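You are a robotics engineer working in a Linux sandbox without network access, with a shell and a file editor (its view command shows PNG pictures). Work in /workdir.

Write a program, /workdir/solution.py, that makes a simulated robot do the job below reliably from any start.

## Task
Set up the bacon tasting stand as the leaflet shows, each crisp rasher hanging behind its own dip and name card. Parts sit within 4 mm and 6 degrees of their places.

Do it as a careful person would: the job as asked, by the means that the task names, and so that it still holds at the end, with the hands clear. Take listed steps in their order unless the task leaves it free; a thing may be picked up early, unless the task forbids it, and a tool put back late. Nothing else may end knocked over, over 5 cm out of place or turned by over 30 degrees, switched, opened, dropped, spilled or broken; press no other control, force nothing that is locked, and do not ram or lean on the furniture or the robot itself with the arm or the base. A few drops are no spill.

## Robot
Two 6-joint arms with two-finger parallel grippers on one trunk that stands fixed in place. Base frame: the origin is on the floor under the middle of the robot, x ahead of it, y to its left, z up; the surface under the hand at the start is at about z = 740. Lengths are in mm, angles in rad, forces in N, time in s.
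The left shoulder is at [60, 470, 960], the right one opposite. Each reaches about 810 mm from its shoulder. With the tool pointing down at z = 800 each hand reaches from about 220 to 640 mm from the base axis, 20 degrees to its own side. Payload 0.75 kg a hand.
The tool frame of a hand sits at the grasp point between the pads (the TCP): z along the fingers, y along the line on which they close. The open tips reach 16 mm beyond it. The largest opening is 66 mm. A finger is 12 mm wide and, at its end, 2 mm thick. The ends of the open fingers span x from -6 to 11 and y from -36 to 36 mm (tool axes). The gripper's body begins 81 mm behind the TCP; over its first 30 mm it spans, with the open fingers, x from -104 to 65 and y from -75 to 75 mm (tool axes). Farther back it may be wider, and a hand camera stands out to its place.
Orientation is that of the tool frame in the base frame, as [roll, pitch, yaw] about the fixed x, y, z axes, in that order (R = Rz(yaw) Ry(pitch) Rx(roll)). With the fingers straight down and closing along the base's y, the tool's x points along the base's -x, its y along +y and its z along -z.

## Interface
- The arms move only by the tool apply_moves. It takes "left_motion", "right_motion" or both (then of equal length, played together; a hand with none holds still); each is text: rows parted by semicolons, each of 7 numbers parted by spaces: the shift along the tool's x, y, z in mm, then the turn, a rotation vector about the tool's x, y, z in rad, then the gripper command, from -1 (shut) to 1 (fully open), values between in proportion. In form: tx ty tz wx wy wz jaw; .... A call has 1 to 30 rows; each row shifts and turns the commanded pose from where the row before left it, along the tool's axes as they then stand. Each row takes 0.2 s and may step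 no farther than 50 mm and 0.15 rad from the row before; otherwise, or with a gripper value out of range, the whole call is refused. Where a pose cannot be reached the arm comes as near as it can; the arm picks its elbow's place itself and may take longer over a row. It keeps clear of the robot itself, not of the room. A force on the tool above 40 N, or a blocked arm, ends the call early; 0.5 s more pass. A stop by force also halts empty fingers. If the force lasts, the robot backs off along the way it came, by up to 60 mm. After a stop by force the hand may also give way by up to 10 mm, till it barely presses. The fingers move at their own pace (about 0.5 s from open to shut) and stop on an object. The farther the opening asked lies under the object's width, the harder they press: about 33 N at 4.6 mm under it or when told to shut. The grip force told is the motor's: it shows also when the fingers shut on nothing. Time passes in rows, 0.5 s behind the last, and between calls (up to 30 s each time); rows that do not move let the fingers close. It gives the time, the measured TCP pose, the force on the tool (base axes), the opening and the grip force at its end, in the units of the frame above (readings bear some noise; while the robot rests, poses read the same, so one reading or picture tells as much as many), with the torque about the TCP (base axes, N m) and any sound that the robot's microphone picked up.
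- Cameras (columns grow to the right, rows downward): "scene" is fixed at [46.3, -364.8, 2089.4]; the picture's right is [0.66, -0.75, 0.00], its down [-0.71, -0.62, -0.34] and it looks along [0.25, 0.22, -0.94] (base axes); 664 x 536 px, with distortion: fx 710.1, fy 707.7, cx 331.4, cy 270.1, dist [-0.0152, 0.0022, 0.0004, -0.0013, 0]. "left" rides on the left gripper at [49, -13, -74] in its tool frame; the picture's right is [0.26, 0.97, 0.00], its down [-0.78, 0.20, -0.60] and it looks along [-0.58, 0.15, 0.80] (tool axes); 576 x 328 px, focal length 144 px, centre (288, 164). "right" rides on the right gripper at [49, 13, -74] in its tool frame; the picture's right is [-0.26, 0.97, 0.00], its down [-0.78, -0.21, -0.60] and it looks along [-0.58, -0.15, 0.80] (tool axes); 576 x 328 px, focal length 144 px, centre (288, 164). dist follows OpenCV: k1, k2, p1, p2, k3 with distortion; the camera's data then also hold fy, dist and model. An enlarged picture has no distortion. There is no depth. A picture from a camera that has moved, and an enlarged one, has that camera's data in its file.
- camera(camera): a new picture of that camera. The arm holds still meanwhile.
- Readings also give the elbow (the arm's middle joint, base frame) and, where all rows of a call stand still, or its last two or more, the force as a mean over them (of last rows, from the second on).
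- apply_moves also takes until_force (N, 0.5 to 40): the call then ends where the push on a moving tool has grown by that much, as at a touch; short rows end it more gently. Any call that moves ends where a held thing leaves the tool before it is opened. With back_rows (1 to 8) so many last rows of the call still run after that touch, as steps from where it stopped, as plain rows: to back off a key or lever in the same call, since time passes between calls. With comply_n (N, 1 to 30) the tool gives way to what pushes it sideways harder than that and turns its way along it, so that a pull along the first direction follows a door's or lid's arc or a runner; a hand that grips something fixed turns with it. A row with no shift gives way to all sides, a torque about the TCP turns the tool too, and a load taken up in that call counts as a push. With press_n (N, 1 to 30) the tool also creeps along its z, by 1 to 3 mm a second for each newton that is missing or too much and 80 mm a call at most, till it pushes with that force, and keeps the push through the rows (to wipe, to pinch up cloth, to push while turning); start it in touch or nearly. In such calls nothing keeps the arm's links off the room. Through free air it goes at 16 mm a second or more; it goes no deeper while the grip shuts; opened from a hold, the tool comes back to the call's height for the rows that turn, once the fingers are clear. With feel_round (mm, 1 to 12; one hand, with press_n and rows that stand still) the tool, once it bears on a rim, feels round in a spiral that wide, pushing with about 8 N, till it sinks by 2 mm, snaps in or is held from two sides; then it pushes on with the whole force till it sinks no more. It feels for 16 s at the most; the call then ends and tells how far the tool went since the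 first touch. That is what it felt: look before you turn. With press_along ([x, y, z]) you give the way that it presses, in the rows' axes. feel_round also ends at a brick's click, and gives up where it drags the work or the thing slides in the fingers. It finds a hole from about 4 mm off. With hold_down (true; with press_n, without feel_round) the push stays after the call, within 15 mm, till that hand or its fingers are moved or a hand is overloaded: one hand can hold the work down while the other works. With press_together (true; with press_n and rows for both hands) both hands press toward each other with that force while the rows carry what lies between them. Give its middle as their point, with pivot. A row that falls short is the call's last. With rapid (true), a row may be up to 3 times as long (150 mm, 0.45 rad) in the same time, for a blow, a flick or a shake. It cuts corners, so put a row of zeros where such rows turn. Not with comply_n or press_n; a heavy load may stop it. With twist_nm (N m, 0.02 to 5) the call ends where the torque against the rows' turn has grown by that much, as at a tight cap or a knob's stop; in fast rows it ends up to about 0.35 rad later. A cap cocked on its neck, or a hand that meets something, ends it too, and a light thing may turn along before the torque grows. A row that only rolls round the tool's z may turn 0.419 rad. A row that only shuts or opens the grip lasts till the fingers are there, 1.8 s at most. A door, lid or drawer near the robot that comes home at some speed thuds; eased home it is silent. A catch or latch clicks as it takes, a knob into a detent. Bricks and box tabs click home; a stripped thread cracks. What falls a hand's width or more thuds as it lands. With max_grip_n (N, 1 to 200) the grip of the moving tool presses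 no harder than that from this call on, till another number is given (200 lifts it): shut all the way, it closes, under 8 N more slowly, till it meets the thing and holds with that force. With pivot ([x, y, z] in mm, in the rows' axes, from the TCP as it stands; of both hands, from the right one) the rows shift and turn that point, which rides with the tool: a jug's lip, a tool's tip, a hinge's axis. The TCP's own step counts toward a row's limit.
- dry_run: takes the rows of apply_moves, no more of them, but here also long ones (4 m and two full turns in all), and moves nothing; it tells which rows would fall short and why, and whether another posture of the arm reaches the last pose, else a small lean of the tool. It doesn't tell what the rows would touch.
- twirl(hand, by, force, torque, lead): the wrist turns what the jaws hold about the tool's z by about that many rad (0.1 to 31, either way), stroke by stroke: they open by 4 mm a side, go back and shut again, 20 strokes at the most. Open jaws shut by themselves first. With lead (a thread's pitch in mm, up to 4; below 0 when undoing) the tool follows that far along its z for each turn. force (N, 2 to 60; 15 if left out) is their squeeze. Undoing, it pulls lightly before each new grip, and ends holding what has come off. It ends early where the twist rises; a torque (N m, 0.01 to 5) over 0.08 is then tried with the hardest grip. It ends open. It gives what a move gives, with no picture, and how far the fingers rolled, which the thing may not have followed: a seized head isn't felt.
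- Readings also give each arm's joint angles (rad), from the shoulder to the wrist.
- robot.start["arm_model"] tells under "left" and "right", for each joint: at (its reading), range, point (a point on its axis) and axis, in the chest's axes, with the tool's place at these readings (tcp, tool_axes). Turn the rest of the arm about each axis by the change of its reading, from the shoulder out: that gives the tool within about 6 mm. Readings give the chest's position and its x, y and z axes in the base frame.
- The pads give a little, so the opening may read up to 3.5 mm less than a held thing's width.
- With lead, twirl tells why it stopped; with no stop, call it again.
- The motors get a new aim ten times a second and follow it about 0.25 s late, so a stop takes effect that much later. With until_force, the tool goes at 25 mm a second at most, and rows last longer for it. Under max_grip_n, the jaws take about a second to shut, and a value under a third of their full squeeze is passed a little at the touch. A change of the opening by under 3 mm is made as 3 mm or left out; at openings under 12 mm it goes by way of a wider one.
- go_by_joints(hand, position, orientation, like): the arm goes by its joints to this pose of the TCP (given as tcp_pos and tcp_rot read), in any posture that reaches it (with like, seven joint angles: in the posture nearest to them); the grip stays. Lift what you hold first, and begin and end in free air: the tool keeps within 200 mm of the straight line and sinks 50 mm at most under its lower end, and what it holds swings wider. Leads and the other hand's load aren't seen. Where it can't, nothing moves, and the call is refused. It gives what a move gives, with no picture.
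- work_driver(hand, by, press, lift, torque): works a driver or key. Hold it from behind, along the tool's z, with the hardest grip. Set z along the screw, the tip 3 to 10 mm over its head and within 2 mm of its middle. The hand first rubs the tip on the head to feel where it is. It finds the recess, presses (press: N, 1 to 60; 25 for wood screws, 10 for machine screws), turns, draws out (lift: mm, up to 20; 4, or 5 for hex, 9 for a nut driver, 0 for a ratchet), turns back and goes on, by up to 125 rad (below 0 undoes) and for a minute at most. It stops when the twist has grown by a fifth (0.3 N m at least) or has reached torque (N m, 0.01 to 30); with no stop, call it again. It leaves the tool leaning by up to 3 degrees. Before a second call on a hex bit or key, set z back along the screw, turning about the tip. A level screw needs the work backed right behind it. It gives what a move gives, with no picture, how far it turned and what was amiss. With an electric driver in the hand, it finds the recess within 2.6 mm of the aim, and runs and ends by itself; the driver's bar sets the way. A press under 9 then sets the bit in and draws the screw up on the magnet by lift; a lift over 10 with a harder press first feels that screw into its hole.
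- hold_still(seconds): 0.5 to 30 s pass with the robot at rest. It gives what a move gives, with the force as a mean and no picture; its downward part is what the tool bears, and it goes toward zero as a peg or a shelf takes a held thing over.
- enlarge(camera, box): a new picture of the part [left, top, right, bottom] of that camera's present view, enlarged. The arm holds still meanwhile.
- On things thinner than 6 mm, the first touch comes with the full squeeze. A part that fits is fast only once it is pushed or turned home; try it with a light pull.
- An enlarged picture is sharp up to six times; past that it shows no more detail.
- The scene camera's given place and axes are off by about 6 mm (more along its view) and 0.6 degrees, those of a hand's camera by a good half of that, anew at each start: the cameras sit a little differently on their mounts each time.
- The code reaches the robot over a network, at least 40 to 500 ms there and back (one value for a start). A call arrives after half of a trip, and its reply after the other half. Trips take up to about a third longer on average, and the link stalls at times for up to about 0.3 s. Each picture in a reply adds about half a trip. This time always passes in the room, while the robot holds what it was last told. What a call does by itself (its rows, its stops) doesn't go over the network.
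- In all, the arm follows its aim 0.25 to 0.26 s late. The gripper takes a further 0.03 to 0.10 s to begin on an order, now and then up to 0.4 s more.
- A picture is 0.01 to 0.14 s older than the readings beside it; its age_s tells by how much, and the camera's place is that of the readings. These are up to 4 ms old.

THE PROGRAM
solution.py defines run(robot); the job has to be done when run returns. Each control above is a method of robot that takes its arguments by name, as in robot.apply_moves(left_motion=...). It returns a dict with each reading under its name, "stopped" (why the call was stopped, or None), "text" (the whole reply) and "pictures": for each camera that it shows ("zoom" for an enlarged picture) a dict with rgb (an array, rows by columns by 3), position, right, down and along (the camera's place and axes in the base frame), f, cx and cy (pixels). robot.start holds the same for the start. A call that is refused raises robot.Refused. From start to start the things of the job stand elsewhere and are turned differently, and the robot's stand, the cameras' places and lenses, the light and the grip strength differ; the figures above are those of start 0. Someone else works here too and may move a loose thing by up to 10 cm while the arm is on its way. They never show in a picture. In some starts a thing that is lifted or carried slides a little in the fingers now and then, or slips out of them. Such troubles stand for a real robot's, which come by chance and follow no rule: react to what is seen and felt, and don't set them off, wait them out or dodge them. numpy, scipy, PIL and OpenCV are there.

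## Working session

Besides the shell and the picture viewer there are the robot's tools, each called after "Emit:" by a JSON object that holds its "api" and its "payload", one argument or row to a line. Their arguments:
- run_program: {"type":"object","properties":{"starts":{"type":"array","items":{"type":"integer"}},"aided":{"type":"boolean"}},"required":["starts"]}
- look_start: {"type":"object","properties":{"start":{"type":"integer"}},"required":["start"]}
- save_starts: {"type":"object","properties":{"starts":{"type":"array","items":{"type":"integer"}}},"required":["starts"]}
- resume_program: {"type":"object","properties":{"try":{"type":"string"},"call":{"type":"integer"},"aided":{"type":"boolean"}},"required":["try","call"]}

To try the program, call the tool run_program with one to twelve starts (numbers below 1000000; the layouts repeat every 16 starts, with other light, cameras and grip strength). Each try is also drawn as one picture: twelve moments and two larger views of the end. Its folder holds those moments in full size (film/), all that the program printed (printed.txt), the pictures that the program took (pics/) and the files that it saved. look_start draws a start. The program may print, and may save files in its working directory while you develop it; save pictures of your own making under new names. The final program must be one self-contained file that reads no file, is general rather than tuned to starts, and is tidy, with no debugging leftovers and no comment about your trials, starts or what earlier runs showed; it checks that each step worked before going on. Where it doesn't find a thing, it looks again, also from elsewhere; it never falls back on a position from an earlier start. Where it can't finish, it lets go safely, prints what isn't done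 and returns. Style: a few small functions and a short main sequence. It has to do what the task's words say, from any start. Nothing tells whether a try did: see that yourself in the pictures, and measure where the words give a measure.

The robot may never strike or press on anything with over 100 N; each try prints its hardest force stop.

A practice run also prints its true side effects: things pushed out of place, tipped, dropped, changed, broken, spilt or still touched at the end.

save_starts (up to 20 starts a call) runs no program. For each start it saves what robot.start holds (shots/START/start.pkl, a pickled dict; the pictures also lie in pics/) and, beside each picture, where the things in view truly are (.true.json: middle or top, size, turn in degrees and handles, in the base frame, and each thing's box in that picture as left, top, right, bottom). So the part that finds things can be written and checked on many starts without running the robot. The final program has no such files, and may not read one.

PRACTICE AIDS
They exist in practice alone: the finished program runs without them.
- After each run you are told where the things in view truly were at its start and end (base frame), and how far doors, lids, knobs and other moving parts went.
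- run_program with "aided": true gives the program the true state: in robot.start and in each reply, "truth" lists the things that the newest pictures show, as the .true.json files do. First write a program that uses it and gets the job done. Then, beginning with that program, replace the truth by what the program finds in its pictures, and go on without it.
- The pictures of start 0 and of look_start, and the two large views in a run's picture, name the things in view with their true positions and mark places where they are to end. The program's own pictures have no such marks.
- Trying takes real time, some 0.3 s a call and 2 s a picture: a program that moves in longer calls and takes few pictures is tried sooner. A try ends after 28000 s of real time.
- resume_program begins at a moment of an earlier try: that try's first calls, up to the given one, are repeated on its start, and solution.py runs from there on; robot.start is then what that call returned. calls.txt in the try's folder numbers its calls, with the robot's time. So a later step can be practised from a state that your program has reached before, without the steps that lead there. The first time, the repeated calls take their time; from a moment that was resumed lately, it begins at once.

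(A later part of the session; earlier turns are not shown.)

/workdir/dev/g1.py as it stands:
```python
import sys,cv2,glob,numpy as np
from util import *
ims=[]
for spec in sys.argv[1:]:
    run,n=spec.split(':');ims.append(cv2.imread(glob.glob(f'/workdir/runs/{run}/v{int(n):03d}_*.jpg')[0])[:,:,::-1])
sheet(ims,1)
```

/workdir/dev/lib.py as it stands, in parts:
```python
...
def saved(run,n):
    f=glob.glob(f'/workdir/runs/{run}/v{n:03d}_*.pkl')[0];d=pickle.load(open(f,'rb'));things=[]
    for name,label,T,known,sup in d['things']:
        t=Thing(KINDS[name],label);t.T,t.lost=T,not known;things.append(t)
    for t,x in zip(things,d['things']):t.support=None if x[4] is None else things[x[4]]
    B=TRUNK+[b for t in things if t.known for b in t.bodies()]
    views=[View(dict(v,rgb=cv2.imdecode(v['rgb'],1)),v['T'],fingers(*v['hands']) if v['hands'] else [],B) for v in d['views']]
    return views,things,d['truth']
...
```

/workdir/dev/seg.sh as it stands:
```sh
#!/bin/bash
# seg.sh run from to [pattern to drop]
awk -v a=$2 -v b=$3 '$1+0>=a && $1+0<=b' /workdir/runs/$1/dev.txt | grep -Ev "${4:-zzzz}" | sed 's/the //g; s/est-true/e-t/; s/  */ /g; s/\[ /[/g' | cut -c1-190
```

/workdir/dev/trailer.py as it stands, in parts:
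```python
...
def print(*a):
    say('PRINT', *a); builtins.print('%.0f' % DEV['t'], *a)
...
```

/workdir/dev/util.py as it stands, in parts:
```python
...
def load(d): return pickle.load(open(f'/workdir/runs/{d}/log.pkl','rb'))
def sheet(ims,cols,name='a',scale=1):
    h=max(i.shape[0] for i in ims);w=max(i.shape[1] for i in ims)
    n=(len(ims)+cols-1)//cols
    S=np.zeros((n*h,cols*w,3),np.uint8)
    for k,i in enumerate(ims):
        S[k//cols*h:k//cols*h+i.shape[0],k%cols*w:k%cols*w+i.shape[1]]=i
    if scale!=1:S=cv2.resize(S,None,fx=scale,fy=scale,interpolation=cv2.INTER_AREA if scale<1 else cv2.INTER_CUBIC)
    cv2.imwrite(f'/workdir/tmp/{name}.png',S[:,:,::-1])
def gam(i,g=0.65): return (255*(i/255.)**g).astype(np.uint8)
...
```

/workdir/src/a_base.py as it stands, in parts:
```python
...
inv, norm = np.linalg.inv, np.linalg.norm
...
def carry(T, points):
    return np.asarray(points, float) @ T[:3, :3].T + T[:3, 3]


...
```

```bash
cd /workdir && dev/seg.sh 022_start1 700 790 | head -60; cd dev; python g1.py 022_start1:23 022_start1:24 022_start1:25
```

```text
 702.9 #273 fit herb card 0.56 [0.8 -0. 0.3] [-0. 0.1 -0.3]
 702.9 #273 fit herb card 0.69 [-0.5 0.2 6. ] [1.3 -1.4 0.2]
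 702.9 #273 hold gap 0.8 e-t [-1.3 4.3 -7.6] yaw 0.2 tilt 1 
 702.9 #273 fit stand 0.91 [-0.3 -0.3 -0.3] [0.4 0. 0.3]
 702.9 #273 aim e-t [-2.3 1.9 -0.7] yaw 0.4 tilt 0 v023_aim_herb_card
 708.8 #275 move z 832 miss [2.4 1.9 1.8] [0.3 -0.4 -0.2] strain -0.63
 710.8 #276 move z 832 miss [-0.9 -0.7 -0.1] [-0.2 0.1 0. ] strain -0.63
 712.7 #277 move z 832 miss [0.7 0.5 1.8] [0. -0. 0.1] strain -0.63
 714.7 #278 move z 832 miss [1.7 1.4 -0.2] [0.2 -0.3 0.1] strain -0.63
 718.8 #279 insert True (array([-0.7, -2. , 0.8]), 'e-t [-2.6 3. -7.3] yaw 0.1 tilt 3')
 721.0 #280 move z 815 miss [0.2 -2.6 1. ] [-0.1 0.1 -0.3] strain -0.64
 725.3 #282 move z 841 miss [-2.2 -1.8 -0.5] [-0.3 0.3 -0.1] strain -0.68
 727.6 #283 move z 841 miss [1.5 -0.2 -0.4] [0.2 -0.2 -0.4] strain -0.74
 727.6 #285 fit stand 0.68 [-0.1 0.9 -0.8] [0.3 -0. -0.4]
 727.6 #285 fit stand 0.41 [-0.4 -2.8 4. ] [0.6 -0. -1. ]
 727.6 #285 fit herb card 0.64 [1.6 2.7 -1.5] [2.3 -4.1 2.1]
 727.6 #285 fit herb card 0.59 [3.6 0.9 -1. ] [2.4 -3.4 1.8]
 727.6 #285 inspect herb card v024_inspect_herb_card e-t [0.1 3.1 -7. ] yaw 2.0 tilt 9 off [1.6 2.7 -1.5] lean 4.7
 727.6 #285 TAKE herb card right corner 0 tilt 0 lean 0 slope 0.0 cost 0.4 at [408.9 -190.5 759. ] on stand cpu 85
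 734.0 #288 fit stand 0.65 [-0.1 -0.7 -0.2] [0.3 -0.1 0.2]
 734.0 #288 fit stand 0.48 [-0. 0.4 2. ] [-0.5 0. 1.2]
 734.0 #288 fit herb card 0.65 [1.2 0.2 0.1] [-0. -1.3 -0.2]
 734.0 #288 fit herb card 0.65 [1.2 0.2 0.1] [-0. -1.3 -0.2]
 734.0 #288 inspect herb card v025_inspect_herb_card e-t [-0.3 2.5 -6.8] yaw 1.9 tilt 9 off [2.8 3. -1.3] lean 5.8
 737.9 #289 move z 839 miss [-0.9 1.2 0.2] [0. 0.2 -0.2] strain -0.67
 740.3 #290 move z 806 miss [-1.6 -0.5 -0.2] [-0.1 0.1 0.1] strain -0.61
 742.2 #291 move z 806 miss [-0.6 0.4 -0.1] [-0. 0. 0.] strain -0.61
 746.9 #293 move z 830 miss [1.3 1.2 0.5] [0.1 -0.2 0.1] strain -0.65
 746.9 #293 PUT herb card right corner -28 tilt 0 lean 0 slope 0.0 cost 0.4 at [405.8 -188.5 760.6] on stand
 749.5 #296 fit herb card 0.64 [0.5 0.1 0.4] [1.3 0.8 0. ]
 749.5 #296 fit herb card 0.52 [0.6 -0.2 2. ] [1.3 -0.8 -0.5]
 749.5 #296 hold gap 0.8 e-t [-1.6 3.4 -6.7] yaw -0.0 tilt 4 
 749.5 #296 fit stand 0.84 [0.5 -0.2 -0.3] [0.4 0.1 0.3]
 749.5 #296 aim e-t [-2.1 1.5 -0.8] yaw 0.5 tilt 0 v026_aim_herb_card
 755.2 #298 move z 825 miss [2.1 2.7 1.7] [0.4 -0.7 0.1] strain -0.58
 757.1 #299 move z 825 miss [-0.9 -0.6 -0.4] [-0. 0.1 0. ] strain -0.58
 759.0 #300 move z 825 miss [0.4 0.2 0.5] [0.1 -0. 0. ] strain -0.58
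 763.0 #301 insert True (array([0.6, -0.7, 0.6]), 'e-t [-2. 2.8 -7.9] yaw 0.3 tilt 5')
 765.0 #302 move z 807 miss [0.2 0.7 2.6] [0.1 0.1 0. ] strain -0.63
 769.3 #304 move z 840 miss [0.7 -0.6 0.3] [0. -0.1 -0.1] strain -0.70
 771.7 #305 move z 841 miss [2.5 -0.6 0.6] [0.3 -0.2 -0.4] strain -0.70
 771.7 #307 fit stand 0.66 [-0.3 0.8 -0.8] [0.3 -0. -0.2]
 771.7 #307 fit stand 0.57 [-1.6 -0.8 0.2] [0.1 -0.2 1.2]
 771.7 #307 fit herb card 0.64 [0.2 1.8 -0.2] [2.4 -5.5 1.6]
 771.7 #307 fit herb card 0.54 [-0.8 0.9 0.4] [1. 1.4 0.7]
 771.7 #307 inspect herb card v027_inspect_herb_card e-t [-0.3 2.1 -6. ] yaw 0.7 tilt 8 off [0.1 1.8 -0.2] lean 5.9
 771.7 #307 PRINT herb card does not stay in its place
 784.9 #313 SURVEY v028_survey lost [] 
 784.9 #313 TAKE chilli card left corner 0 tilt 40 lean 0 slope 0.0 cost 1.8 at [514. 218.3 750.8] on card holder cpu 87
```

View /workdir/tmp/a.png

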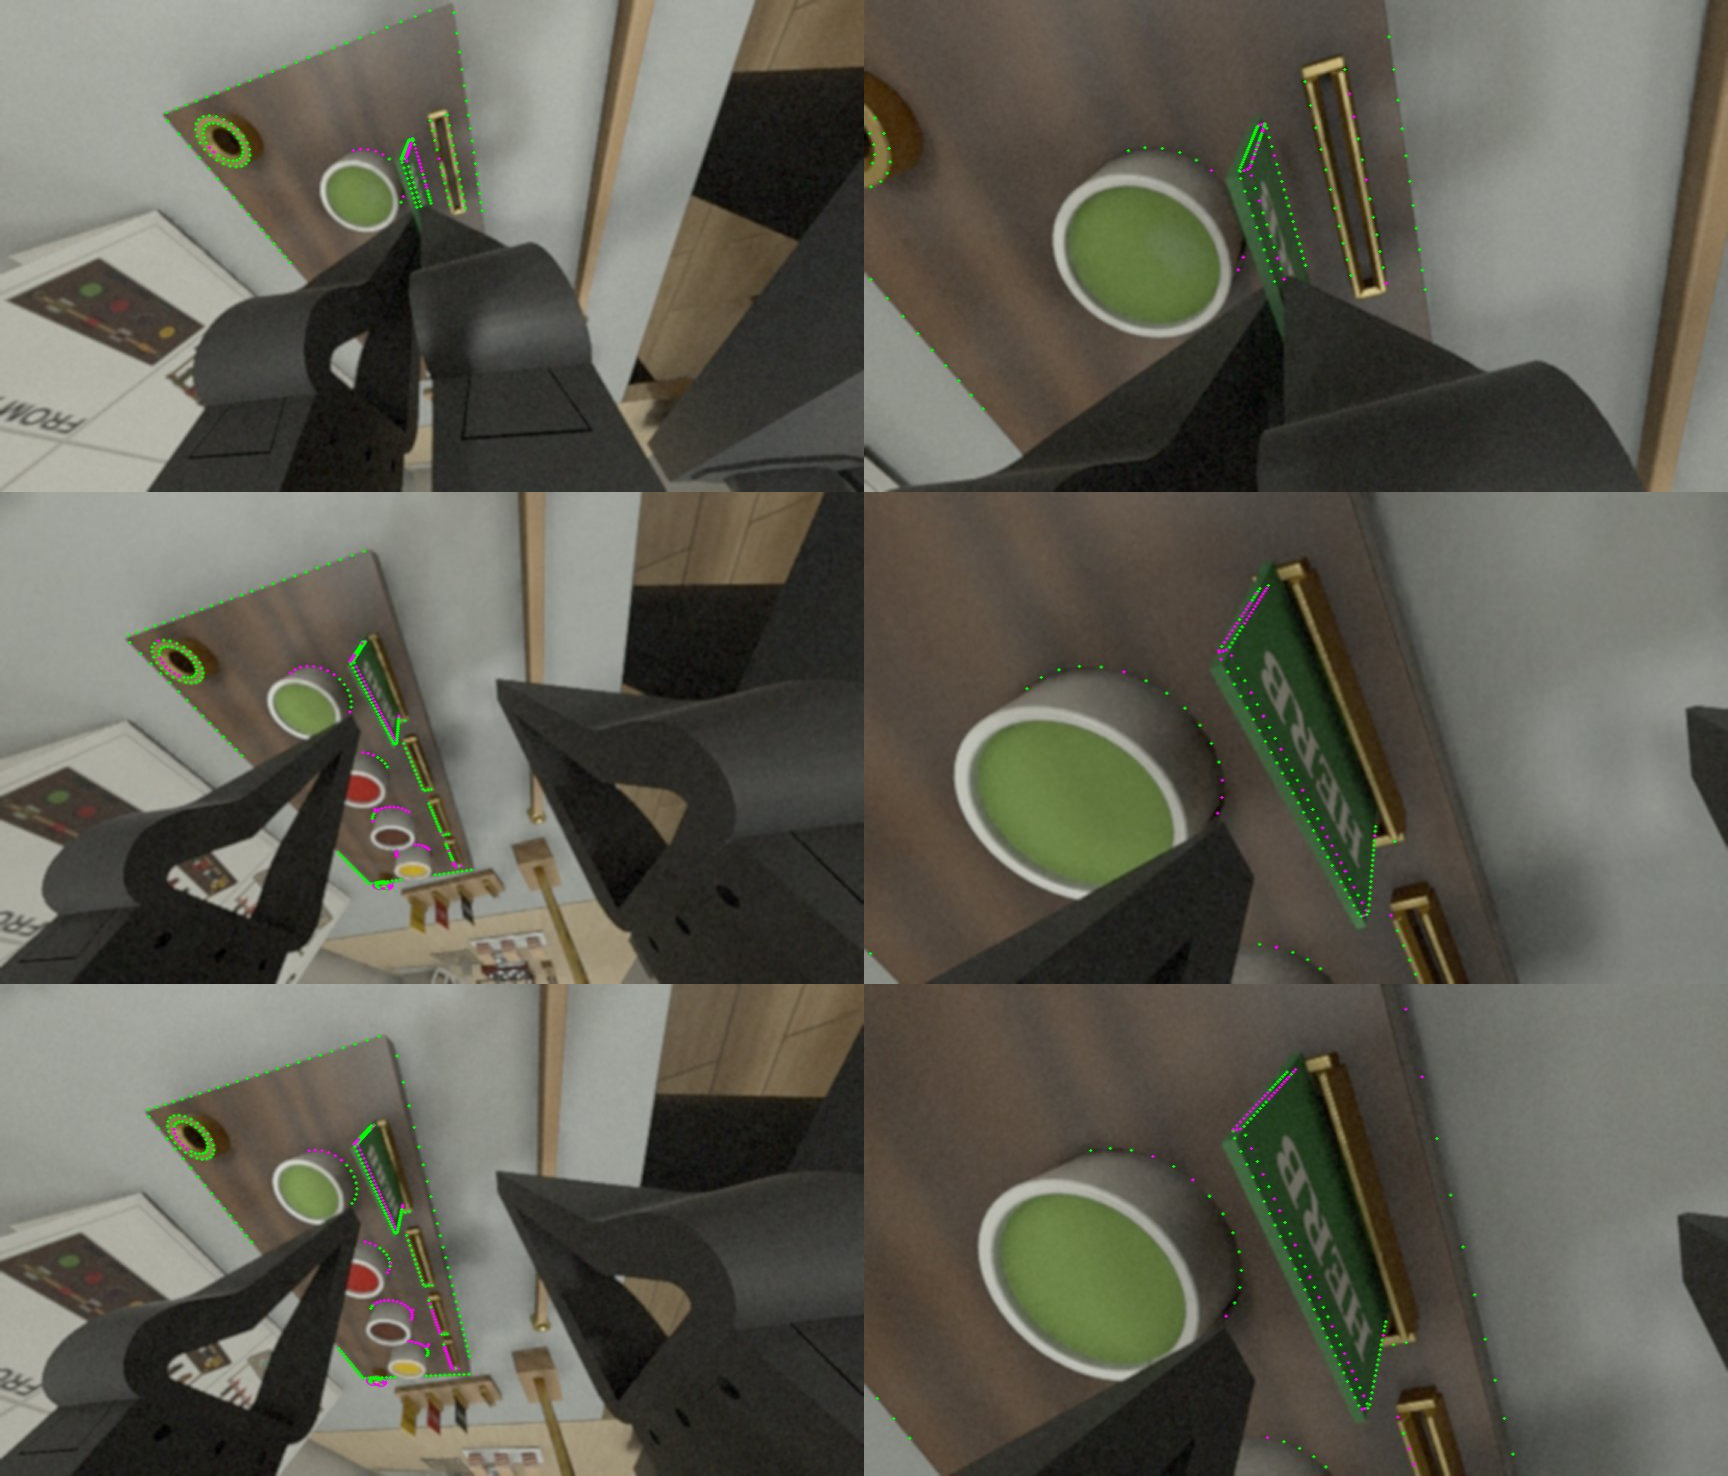

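```bash
cd /workdir && dev/seg.sh 022_start0 860 945 'move z' | head -40; echo; dev/seg.sh 022_start0 1110 1175 'move z' | head -30; ls runs/022_start0 | grep -E 'aim_(maple|pepper)_card.jpg|hold.*jpg' | tr '\n' ' '
```

```text
 868.3 #332 PUT pepper card left corner -28 tilt 15 lean 0 slope 0.0 cost 0.7 at [354.1 -49.5 761.3] on stand
 872.0 #335 fit pepper card 0.81 [0.1 0. -0.4] [0.1 0.2 -0. ]
 872.0 #335 fit pepper card 0.77 [0.7 -0.1 -2.1] [0. -1. -0.1]
 872.0 #335 hold gap 0.7 e-t [7.2 0.6 0.1] yaw 0.7 tilt 1 
 872.0 #335 fit stand 0.94 [0.2 -0.5 0.8] [0.1 -0.1 0.1]
 872.0 #335 aim e-t [6.9 1. 0.6] yaw 0.8 tilt 0 v039_aim_pepper_card
 886.1 #341 insert False (array([-0.3, -0.2, 5.2]), 'e-t [6.3 -0.5 -0.3] yaw 0.5 tilt 3')
 890.5 #345 fit pepper card 0.82 [0.7 -0. -0.4] [-0.1 0.9 -0. ]
 890.5 #345 fit pepper card 0.77 [1.2 -0.1 -0.9] [-0.3 0.4 -0. ]
 890.5 #345 hold gap 0.7 e-t [6.6 0.5 0.1] yaw 0.0 tilt 3 
 890.5 #345 fit stand 0.95 [-0. -0. -0.4] [0.1 -0.1 -0. ]
 890.5 #345 aim e-t [6.9 1. 0.4] yaw 0.8 tilt 0 v040_aim_pepper_card
 900.8 #349 insert False (array([-0.5, -2.7, 6.6]), 'e-t [6. 0.2 0.8] yaw 0.4 tilt 2')
 905.2 #353 fit pepper card 0.80 [-0. -0. -0.4] [-0. 0.5 -0. ]
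 905.2 #353 fit pepper card 0.69 [1.3 0. -0.8] [0.1 -3.2 -0.1]
 905.2 #353 hold gap 0.7 e-t [6.6 0.8 0.8] yaw 0.8 tilt 2 
 905.2 #353 fit stand 0.95 [0.1 0.1 -0. ] [0.1 -0. 0. ]
 905.2 #353 aim e-t [7.1 1. 0.4] yaw 0.9 tilt 0 v041_aim_pepper_card
 918.9 #359 insert False (array([-0.1, -2.4, 4.5]), 'e-t [6.6 0.4 0.9] yaw 0.7 tilt 1')
 923.6 #363 fit pepper card 0.78 [0.1 -0. -0.2] [0. 0.1 0. ]
 923.6 #363 fit pepper card 0.80 [0.3 -0.2 -1.6] [-0.1 -0.3 -0. ]
 923.6 #363 hold gap 0.7 e-t [7.1 1.1 0.5] yaw 0.9 tilt 2 
 923.6 #363 fit stand 0.95 [-0. -0.1 -0.4] [0.2 -0.1 -0. ]
 923.6 #363 aim e-t [7.1 1. 0.3] yaw 0.8 tilt 0 v042_aim_pepper_card
 934.0 #367 insert False (array([-0.4, -1.5, 5.1]), 'e-t [6.3 0.2 1.1] yaw 0.3 tilt 1')
 936.1 #368 PRINT pepper card does not go into its seat
 936.1 #368 PUT pepper card left corner 0 tilt 15 lean 0 slope 0.0 cost 0.8 at [391.8 180.1 751.7] on card holder
 940.3 #371 fit pepper card 0.80 [-0.1 -0. -0.4] [-0. 0.5 -0. ]
 940.3 #371 fit pepper card 0.79 [0.3 -0.1 -1.2] [-0.1 -0.5 -0. ]
 940.3 #371 hold gap 0.7 e-t [4.8 2. 1.5] yaw -0.0 tilt 2 
 940.3 #371 fit card holder 0.77 [0.6 -0. 0.3] [-0. -0.2 -0.2]
 940.3 #371 fit card holder 0.61 [-0.6 -1.3 -0.9] [-0.5 0.4 -0.1]
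 940.3 #371 aim v043_aim_pepper_card

1129.8 #442 fit card holder 0.85 [-0. 1.1 1. ] [-0.3 0.2 -0.1]
1129.8 #442 fit maple card 0.77 [-1.6 -1. -0.5] [0. 1.1 -0.4]
1129.8 #442 fit maple card 0.71 [-0.5 0.8 1.7] [0.8 -2.1 0.2]
1129.8 #442 inspect maple card v054_inspect_maple_card e-t [5.2 0.3 0. ] yaw 0.1 tilt 0 off [-154.4 153.5 -9.8] lean 1.5
1142.6 #448 PUT maple card left corner -28 tilt 0 lean 0 slope 0.0 cost 0.2 at [347.3 30.1 761.8] on stand
1146.7 #451 fit maple card 0.59 [0.3 -0.4 0.1] [0.8 0.3 0.2]
1146.7 #451 fit maple card 0.77 [1.1 1. -8.1] [-0.5 1.4 0.5]
1146.7 #451 hold gap 0.7 e-t [7. 1.2 7.4] yaw 0.4 tilt 2 
1146.7 #451 fit stand 0.85 [0.2 -0.7 -0.6] [0.3 -0.1 -0.1]
1146.7 #451 aim e-t [6.1 0.7 0.1] yaw 0.6 tilt 0 v055_aim_maple_card
1162.1 #457 insert False (array([6.3, -2.3, 7.3]), 'e-t [6.4 1.4 7.7] yaw 1.0 tilt 2')
1166.8 #461 fit maple card 0.75 [0.3 0.1 0.3] [-0.1 -0.3 -0.2]
1166.8 #461 fit maple card 0.73 [-0.2 0.4 1.3] [-0.4 -1.5 -0.2]
1166.8 #461 hold gap 0.7 e-t [7.7 1.5 7.1] yaw 0.5 tilt 1 
1166.8 #461 fit stand 0.79 [0. -0.7 -0.4] [0.3 -0.2 0.1]
1166.8 #461 fit stand 0.48 [0.1 2.3 -1.3] [0.8 -1.2 -0.2]
1166.8 #461 aim e-t [6.8 0.7 0.4] yaw -0.3 tilt 0 v056_aim_maple_card
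v030_hold_herb_card.jpg v039_aim_pepper_card.jpg v040_aim_pepper_card.jpg v041_aim_pepper_card.jpg v042_aim_pepper_card.jpg v043_aim_pepper_card.jpg v044_aim_pepper_card.jpg v045_aim_pepper_card.jpg v046_aim_pepper_card.jpg v055_aim_maple_card.jpg v056_aim_maple_card.jpg v057_aim_maple_card.jpg v058_aim_maple_card.jpg v059_aim_maple_card.jpg v060_aim_maple_card.jpg v061_aim_maple_card.jpg 
```

```bash
cd /workdir/dev; python g1.py 022_start0:55 022_start0:30 022_start0:40
```

```text
(no output)
```

View /workdir/tmp/a.png

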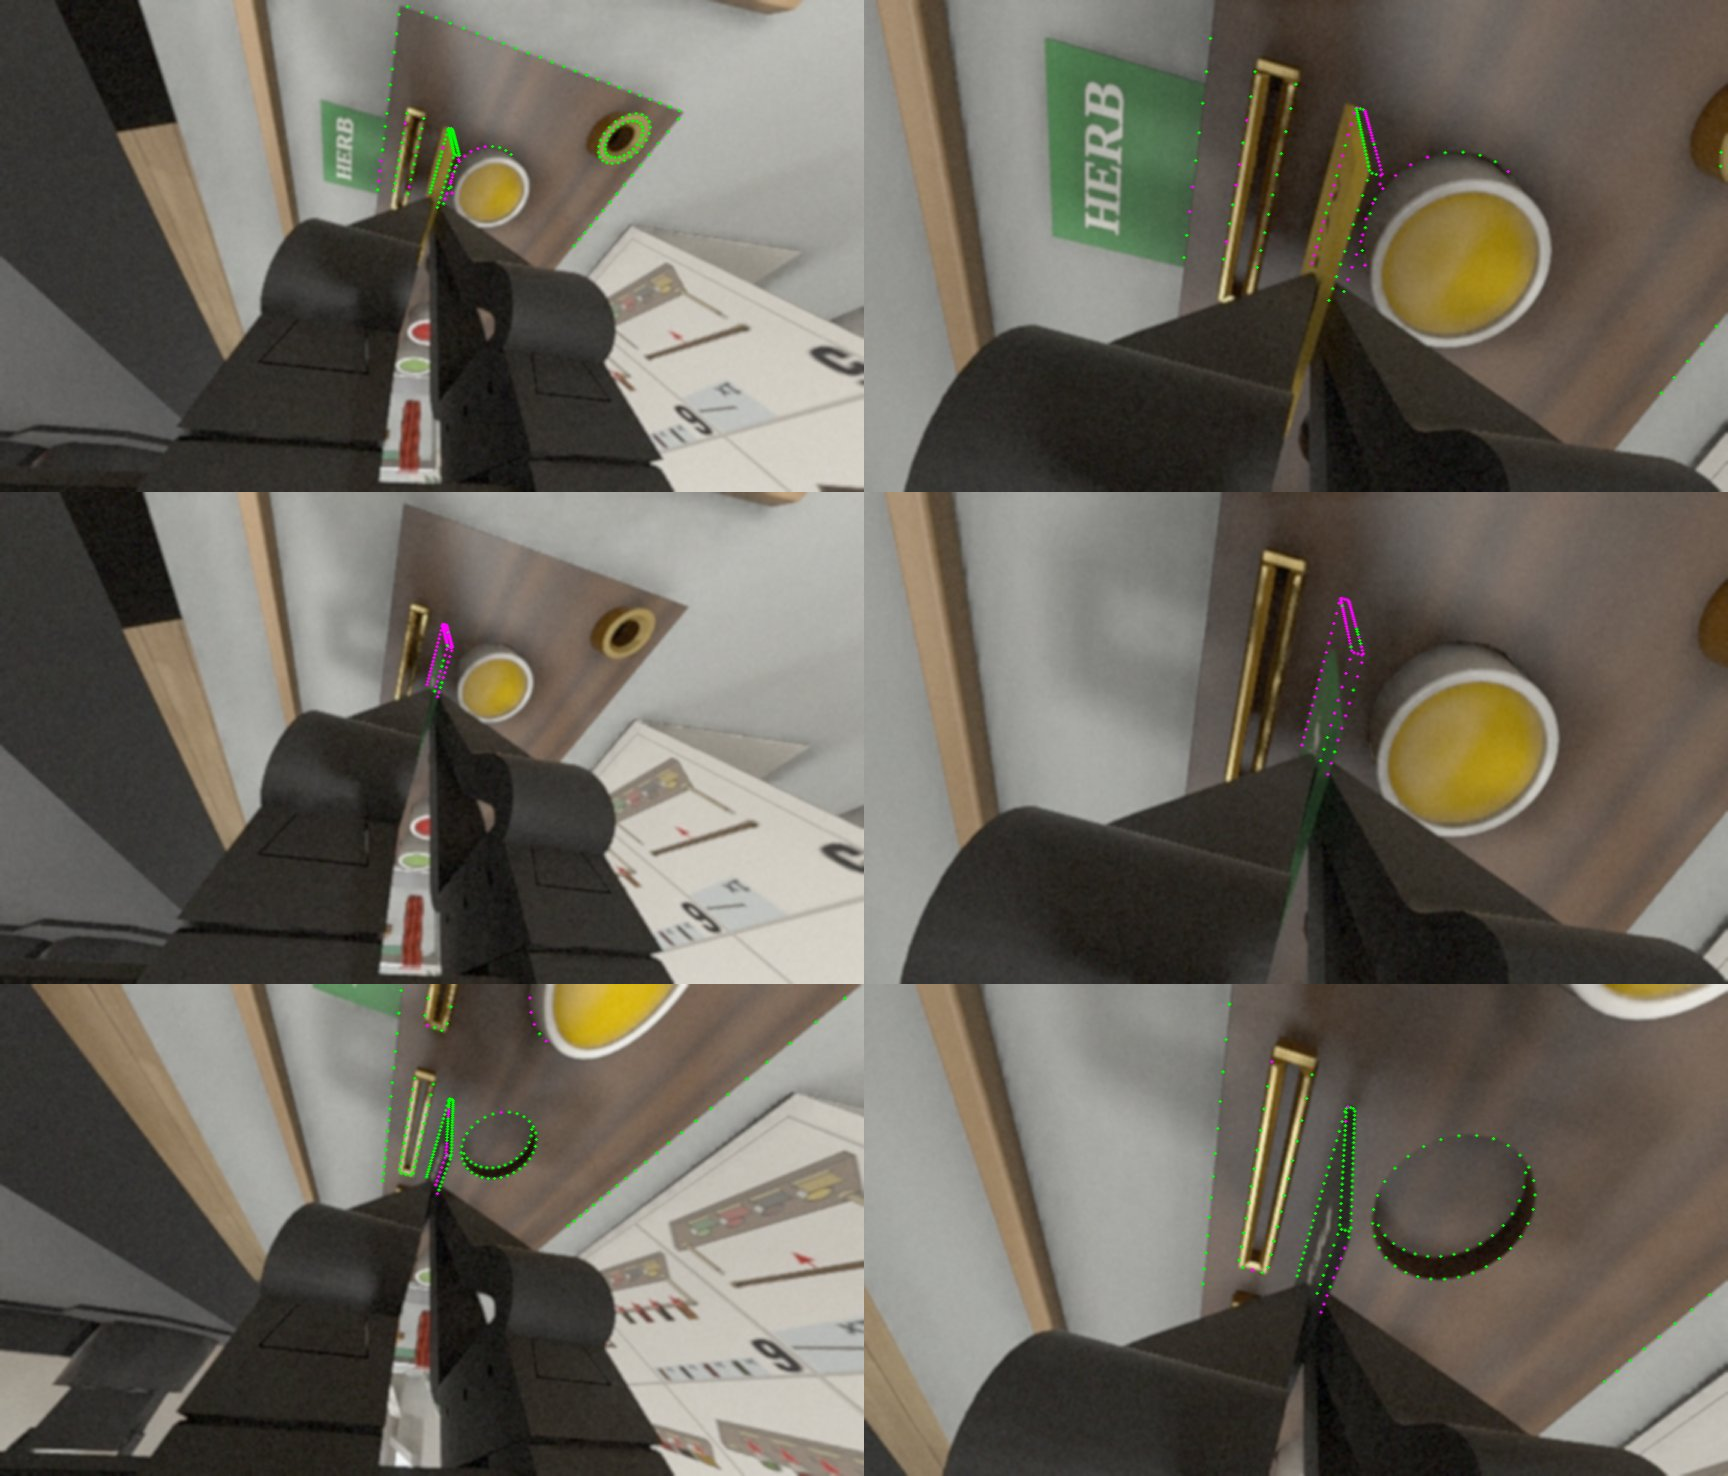

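```bash
cd /workdir; dev/seg.sh 022_start0 712 752 | head -30; echo; dev/seg.sh 022_start3 660 700 | head -24; echo; dev/seg.sh 022_start10 735 772 | head -24
```

```text
 733.7 #274 fit card holder 0.89 [-0.3 0.6 1.5] [-0.1 0.2 -0. ]
 733.7 #274 fit herb card 0.46 [1.1 0.2 -0.3] [-0.2 -0.4 1.5]
 733.7 #274 fit herb card 0.54 [0.1 -1.7 0.7] [-1.5 1.8 1.9]
 733.7 #274 inspect herb card v029_inspect_herb_card e-t [2.9 10.3 0.9] yaw 3.6 tilt 0 off [-392.8 8.5 -8.9] lean 2.9
 737.2 #275 move z 833 miss [2.2 -0.7 3.7] [0.1 -0.9 -0.5] strain -0.58
 739.6 #276 move z 800 miss [0.3 0.1 3.7] [0.2 -0.5 -0.2] strain -0.49
 741.3 #277 move z 800 miss [2.6 -4.2 2.9] [-0.7 -0.7 0.2] strain -0.49
 743.2 #278 move z 800 miss [-1.3 0.1 0.1] [0.2 0.2 0.2] strain -0.49
 747.2 #280 move z 824 miss [1. -1.1 0.1] [-0.1 -0.1 0.1] strain -0.55
 747.2 #280 PUT herb card left corner -28 tilt 0 lean 0 slope 0.0 cost 0.2 at [347.3 30. 761.9] on stand
 750.4 #283 fit herb card 0.25 [1.4 0.2 0.3] [-0.6 -0.7 -0.1]
 750.4 #283 fit herb card 0.25 [1.3 -0.1 3.3] [-2.6 10.3 -1. ]
 750.4 #283 hold gap 0.7 e-t [5. 11.3 1.3] yaw 0.5 tilt 1 v030_hold_herb_card
 750.4 #283 insert None None
 750.4 #283 PRINT herb card is not in fingers

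 660.5 #259 fit herb card 0.82 [2. -0.4 -0.3] [0. 0.3 -0.2]
 660.5 #259 fit herb card 0.85 [2.3 -0.1 -3.3] [0. 1.3 0.1]
 660.5 #259 hold gap 0.9 e-t [4.7 0.5 -1.1] yaw -0.1 tilt 1 
 660.5 #259 fit stand 0.86 [-0.1 0. 1.3] [0.1 -0. 0.1]
 660.5 #259 aim e-t [5.3 -0.5 0.2] yaw -0.5 tilt 0 v022_aim_herb_card
 667.7 #261 insert True (array([0.4, 0.1, 0.5]), 'e-t [5.7 -0.4 -1.4] yaw -0.4 tilt 0')
 669.5 #262 move z 808 miss [0.9 1.5 1.5] [0.3 -0.1 0.1] strain -0.31
 673.8 #264 move z 838 miss [0.3 0.6 1.8] [0.2 -0.3 0.2] strain -0.31
 676.0 #265 move z 840 miss [1.7 0.1 1.6] [0.1 -0.4 -0.2] strain -0.22
 676.0 #267 fit stand 0.50 [0.1 -0. 1. ] [-0.5 0.2 0. ]
 676.0 #267 fit stand 0.41 [-1.5 1.1 -1.8] [1. 0.6 -0.2]
 676.0 #267 fit herb card 0.42 [1.6 1. -0.6] [2.9 -1.6 -1.3]
 676.0 #267 fit herb card 0.53 [-3.9 0.3 -0.6] [-2. 0.6 0.5]
 676.0 #267 inspect herb card v023_inspect_herb_card e-t [1.4 -5.4 0.7] yaw 0.0 tilt 3 off [3.5 -5.4 -0.5] lean 2.1
 676.0 #267 TAKE herb card right corner 0 tilt 0 lean 0 slope 0.0 cost 0.4 at [295.4 -251. 762.7] on stand cpu 110
 683.5 #270 fit stand 0.61 [-0.5 0.2 -1.6] [0. -0.3 -0.2]
 683.5 #270 fit stand 0.46 [-1.3 0.5 1.6] [-0.5 0.7 -0.8]
 683.5 #270 fit herb card 0.60 [0.5 0.7 -0.5] [1.2 -0.1 -0.3]
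 683.5 #270 fit herb card 0.57 [0.3 0.8 0.1] [1.3 -1. -0.5]
 683.5 #270 inspect herb card v024_inspect_herb_card e-t [1.5 -5.1 -1.6] yaw -0.4 tilt 3 off [4. -4.7 -1. ] lean 0.9
 687.0 #271 move z 840 miss [-1.2 1. -0.6] [0.1 -0. 0. ] strain -0.58
 689.2 #272 move z 807 miss [-2. -0.7 0.1] [-0.1 0.1 0.4] strain -0.47
 691.0 #273 move z 807 miss [0.3 -0.3 -0.7] [-0.1 0.1 -0. ] strain -0.47
 695.6 #275 move z 831 miss [1. -0.1 -0.1] [0. -0.2 -0.2] strain -0.55

 756.4 #291 fit stand 0.85 [-0.3 0.4 -1.2] [0.3 -0.1 -0.2]
 756.4 #291 fit herb card 0.67 [3.1 -0.3 1.1] [-0.1 -2.4 0.1]
 756.4 #291 fit herb card 0.67 [3.1 -0.3 1.1] [-0.1 -2.4 0.1]
 756.4 #291 inspect herb card v030_inspect_herb_card e-t [0.8 -2.8 -0.2] yaw -0.3 tilt 0 off [-158.3 -0.7 0.8] lean 2.0
 758.9 #292 move z 842 miss [-1.6 1.2 6.7] [-0.1 -0.7 0.1] strain -0.25
 761.1 #293 move z 809 miss [-0.4 1.7 -0.6] [0.2 -0.1 0.1] strain -0.21
 762.7 #294 move z 809 miss [-0.3 0.9 -1.7] [0.1 -0.2 0.1] strain -0.21
 766.5 #296 move z 833 miss [0.1 0.9 1.3] [-0.1 0. -0.1] strain -0.24
 766.5 #296 PUT herb card right corner -28 tilt 0 lean 0 slope 0.0 cost 0.5 at [426.1 -192.8 761.2] on stand
 769.6 #299 fit herb card 0.30 [1.1 0.1 0.4] [0. -0.5 -0.4]
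 769.6 #299 fit herb card 0.39 [-7.6 0.7 2.6] [0.5 8.9 0.7]
 769.6 #299 hold gap 1.1 e-t [0.7 -4.3 0.5] yaw -0.0 tilt 2 v031_hold_herb_card
 769.6 #299 insert None None
 769.6 #299 PRINT herb card is not in fingers
```

```bash
cd /workdir/dev; python g1.py 022_start13:22 022_start13:24 022_start13:23; python - <<'E'
from lib import *
v,t,truth=saved('022_start13',49) if glob.glob('/workdir/runs/022_start13/v049*') else saved('022_start13',45)
for x in truth:
    if any(k in x['name'] for k in ('rasher','rail','post','stand')):print(x['name'],x['centre'],x['yaw'],x['tilt'],x['foot_top_z'])
E
```

```text
walnut tasting stand [446.0, -115.0, 758.0] -88.0 0 [740.0, 776.0]
brass post [501.0, -281.0, 834.0] -134.0 1 [748.0, 919.0]
brass post [489.0, 55.0, 834.0] -79.0 1 [748.0, 919.0]
bacon rail [493.0, -113.0, 905.0] -88.0 1 [898.0, 912.0]
crisp maple rasher [489.0, 7.0, 871.0] 91.0 1 [827.0, 916.0]
crisp pepper rasher [491.0, -75.0, 871.0] 91.0 1 [827.0, 916.0]
crisp chilli rasher [494.0, -151.0, 871.0] 92.0 1 [827.0, 916.0]
crisp herb rasher [498.0, -232.0, 871.0] 91.0 1 [827.0, 916.0]
```

View /workdir/tmp/a.png

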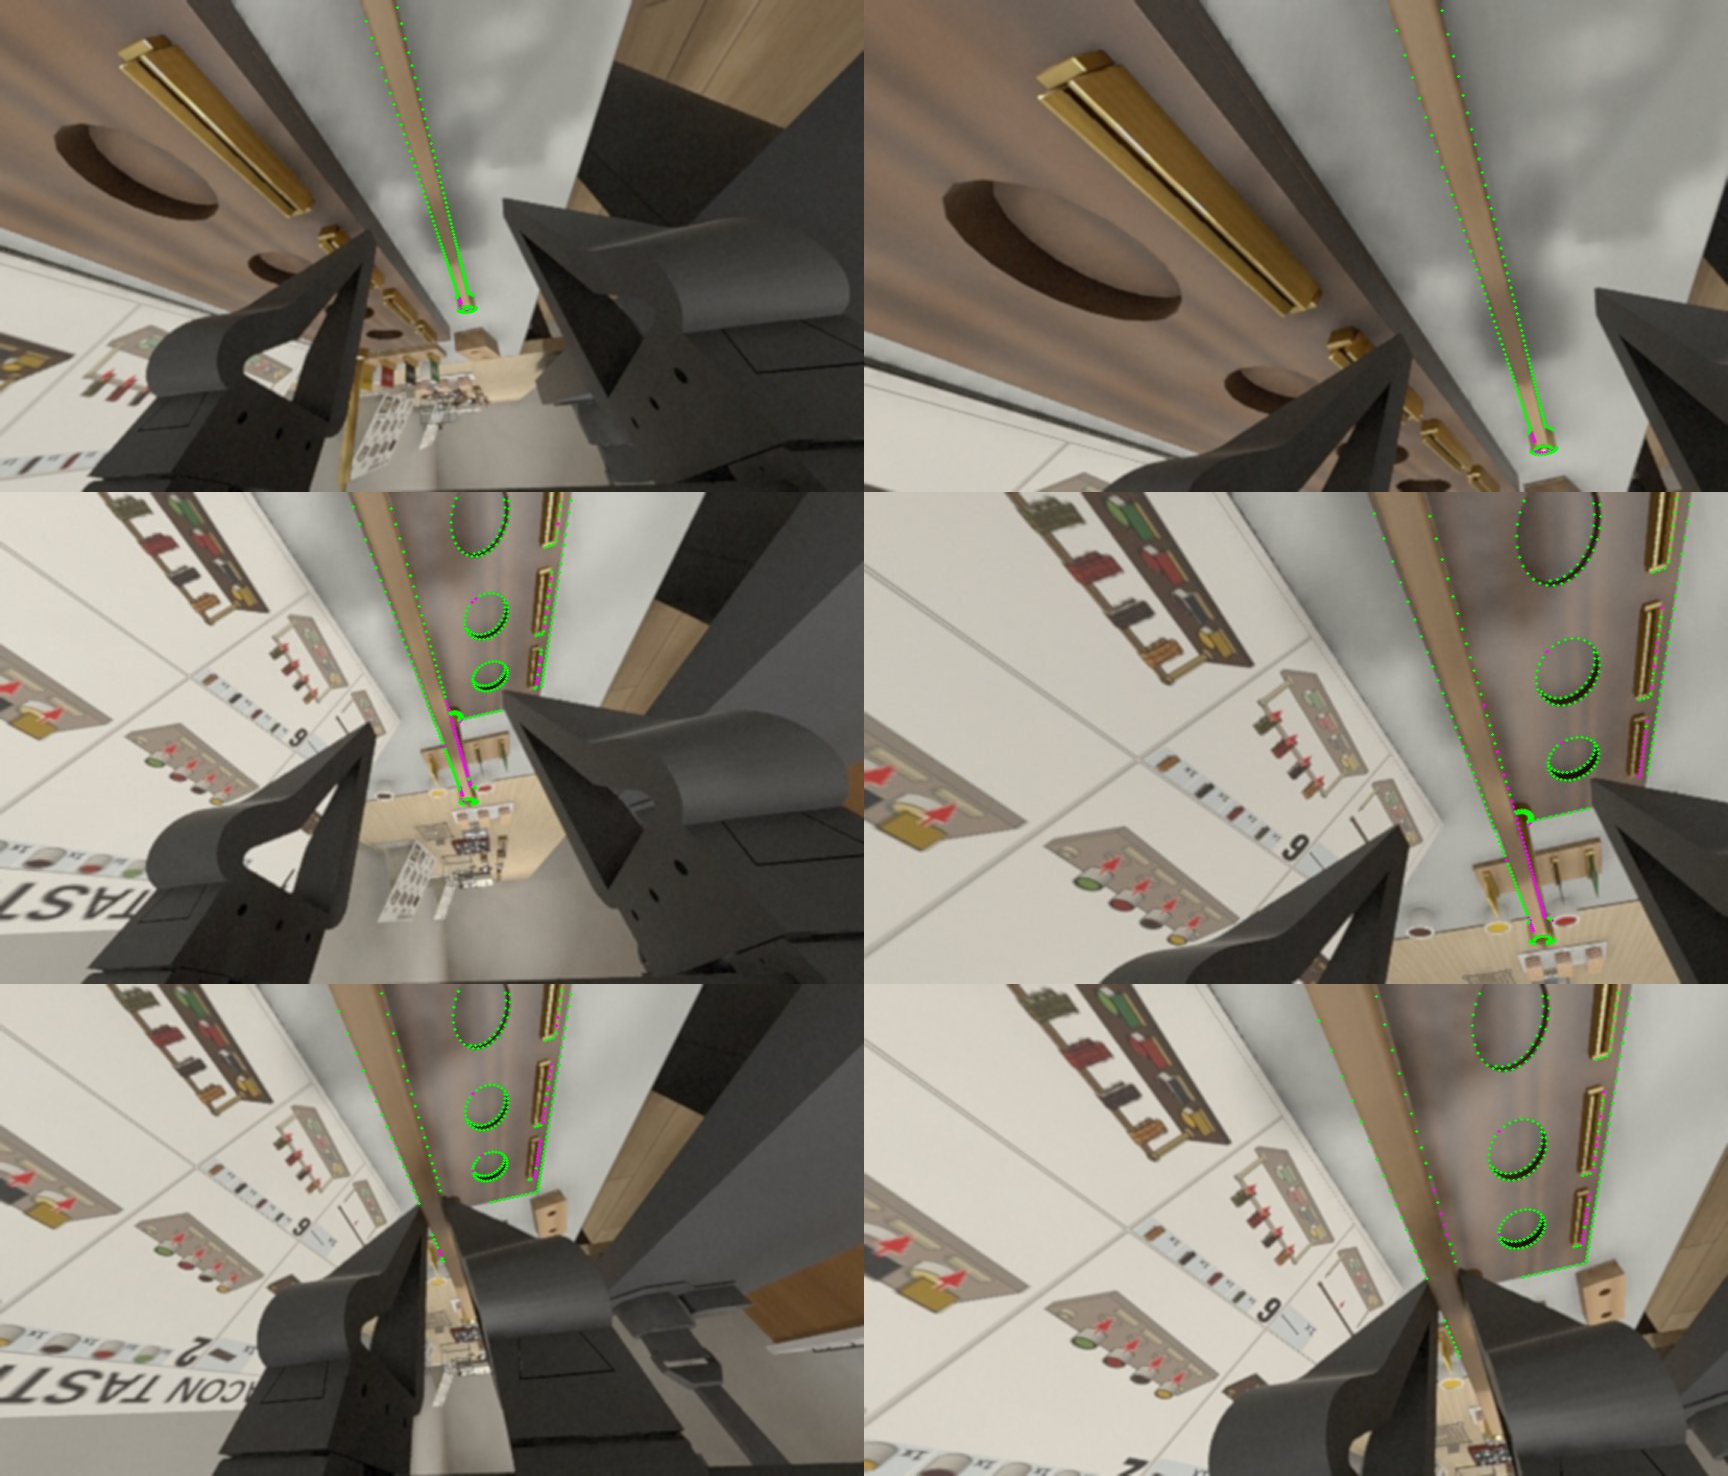

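```bash
cd /workdir/dev; cat > g4.py <<'E'
import pickle,glob,sys,numpy as np
for run in sys.argv[1:]:
    last=None
    for f in sorted(glob.glob(f'/workdir/runs/{run}/v*.pkl')):
        T=pickle.load(open(f,'rb'))['truth'] or []
        r=[t for t in T if t['name']=='bacon rail' and t['centre'][2]>880]
        if not r:continue
        s=' '.join('%s%s/%d'%(t['name'].split()[-1 if 'rasher' not in t['name'] else 1][:4],[int(v) for v in t['centre']],t['tilt']) for t in T if t['centre'][2]>825 and t['centre'][2]<906 or 'stand' in t['name']).replace(', ',',')
        if s!=last:print(run[4:],f.split('/')[-1][:18],s)
        last=s
E
python g4.py 022_start13 022_start5 022_start2
```

```text
start13 v023_aim_rail.pkl stan[446,-115,758]/0 post[502,-281,833]/0 post[490,55,834]/0
start13 v024_inspect_rail. stan[446,-115,758]/0 post[502,-281,833]/0 post[490,55,833]/0 rail[496,-113,905]/0
start13 v028_inspect_maple stan[446,-115,758]/0 post[502,-281,833]/0 post[490,55,833]/0 rail[496,-113,905]/0 mapl[492,8,871]/0
start13 v032_aim_chilli_ra stan[446,-115,758]/0 post[505,-281,834]/2 post[493,55,834]/2 rail[502,-112,905]/2 mapl[496,8,871]/2
start13 v034_inspect_chill stan[446,-115,758]/0 post[504,-281,834]/1 post[491,55,834]/1 rail[500,-113,905]/1 mapl[495,7,871]/1 chil[501,-155,871]/1
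start13 v040_inspect_peppe stan[446,-115,758]/0 post[502,-281,834]/0 post[490,55,834]/0 rail[497,-113,905]/0 mapl[493,7,871]/0 pepp[495,-75,871]/0 chil[499,-155,871]/0
start13 v044_inspect_herb_ stan[446,-115,758]/0 post[503,-281,834]/1 post[491,55,834]/1 rail[498,-113,905]/1 mapl[494,8,871]/1 pepp[496,-75,871]/1 chil[500,-155,871]/1 herb[502,-231,871]/1
start13 v047_aim_chilli_ra stan[446,-115,758]/0 post[503,-281,834]/1 post[491,55,834]/1 rail[498,-113,905]/1 mapl[494,8,871]/1 pepp[496,-75,871]/1 herb[502,-231,871]/1
start13 v049_inspect_chill stan[446,-115,758]/0 post[501,-281,834]/1 post[489,55,834]/1 rail[493,-113,905]/1 mapl[489,7,871]/1 pepp[491,-75,871]/1 chil[494,-151,871]/1 herb[498,-232,871]/1
start5 v024_aim_rail.pkl stan[465,-71,758]/0 post[527,-235,833]/0 post[503,100,833]/0
start5 v025_inspect_rail. stan[465,-71,758]/0 post[528,-235,833]/0 post[503,100,834]/0 rail[516,-67,905]/0
start5 v029_inspect_maple stan[465,-71,758]/0 post[528,-235,833]/0 post[502,100,833]/0 rail[515,-67,905]/0 mapl[507,55,871]/0
start5 v040_inspect_chill stan[465,-71,758]/0 post[527,-235,833]/0 post[502,100,833]/0 rail[515,-67,905]/0 mapl[507,55,871]/0 chil[519,-108,871]/0
start5 v042_aim_chilli_ra stan[465,-71,758]/0 post[527,-235,833]/0 post[502,100,833]/0 rail[515,-67,905]/0 mapl[507,55,871]/0
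start5 v044_inspect_chill stan[465,-71,758]/0 post[527,-235,833]/0 post[502,100,833]/0 rail[515,-67,905]/0 mapl[507,55,871]/0 chil[518,-103,871]/0
start2 v017_aim_rail.pkl stan[449,-76,758]/0 post[513,-240,834]/0 post[486,95,833]/0
start2 v018_inspect_rail. stan[449,-76,758]/0 post[513,-240,833]/0 post[486,95,833]/0 rail[499,-72,905]/0
start2 v024_inspect_peppe stan[449,-76,758]/0 post[513,-240,833]/0 post[485,95,833]/0 rail[499,-72,905]/0 pepp[497,-38,871]/0
start2 v026_aim_pepper_ra stan[449,-76,758]/0 post[513,-240,833]/0 post[485,95,833]/0 rail[499,-72,905]/0
start2 v028_inspect_peppe stan[449,-76,758]/0 post[513,-240,833]/0 post[486,95,833]/0 rail[499,-72,905]/0 pepp[496,-35,871]/0
start2 v033_inspect_chill stan[449,-76,758]/0 post[513,-240,833]/0 post[486,95,833]/0 rail[499,-72,905]/0 pepp[496,-35,871]/0 chil[502,-114,871]/0
start2 v035_aim_chilli_ra stan[449,-76,758]/0 post[512,-240,834]/1 post[485,95,834]/1 rail[497,-72,905]/1 pepp[495,-35,871]/1
start2 v039_inspect_chill stan[450,-76,758]/0 post[513,-240,833]/0 post[485,95,833]/0 rail[500,-72,905]/0 pepp[497,-35,871]/0
```

```bash
cd /workdir/dev; cat > g5.py <<'E'
from lib import *
# best-resolved views of a rail end, from all saved views
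c=[]
for f in sorted(glob.glob('/workdir/runs/022_*/v*.pkl')):
    d=pickle.load(open(f,'rb'));r=[t for t in d['things'] if t[0]=='rail'][0]
    if not r[3] or 'aim_rail' in f:continue
    for k,v in enumerate(d['views']):
        for x in (-168,168):
            P=carry(r[2],[x,0,7]);l=carry(inv(v['T']),P);e=carry(inv(r[2]),v['T'][:3,3])-[x,0,7]
            u=l[:2]/max(l[2],1)*v['f']+[v['cx'],v['cy']]
            if l[2]>30 and 40<u[0]<536 and 30<u[1]<290 and v['hands']:c.append((v['f']/norm(l)*abs(e[1])/norm(e),f,k,u,v['f']/l[2]))
c.sort(key=lambda a:-a[0]);ims=[]
for s,f,k,u,sc in c[:12]:
    im=cv2.imdecode(pickle.load(open(f,'rb'))['views'][k]['rgb'],1);z=7/sc
    ims.append(gam(cv2.warpAffine(im,np.array([[z,0,200-z*u[0]],[0,z,150-z*u[1]]]),(400,300),flags=cv2.INTER_CUBIC)));print('%.2f'%s,f[14:])
sheet(ims,4)
E
python g5.py
```

```text
1.19 022_start11/v014_aim_maple_cup.pkl
1.02 022_start3/v027_inspect_chilli_card.pkl
1.01 022_start1/v004_inspect_herb_cup.pkl
0.76 022_start10/v045_aim_maple_card.pkl
0.59 022_start10/v027_inspect_herb_card.pkl
0.55 022_start10/v004_inspect_herb_cup.pkl
0.53 022_start11/v014_aim_maple_cup.pkl
0.53 022_start8/v009_inspect_chilli_cup.pkl
0.53 022_start8/v004_inspect_maple_cup.pkl
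0.51 022_start11/v015_inspect_maple_cup.pkl
0.51 022_start0/v036_aim_chilli_card.pkl
0.51 022_start11/v018_inspect_pepper_cup.pkl
```

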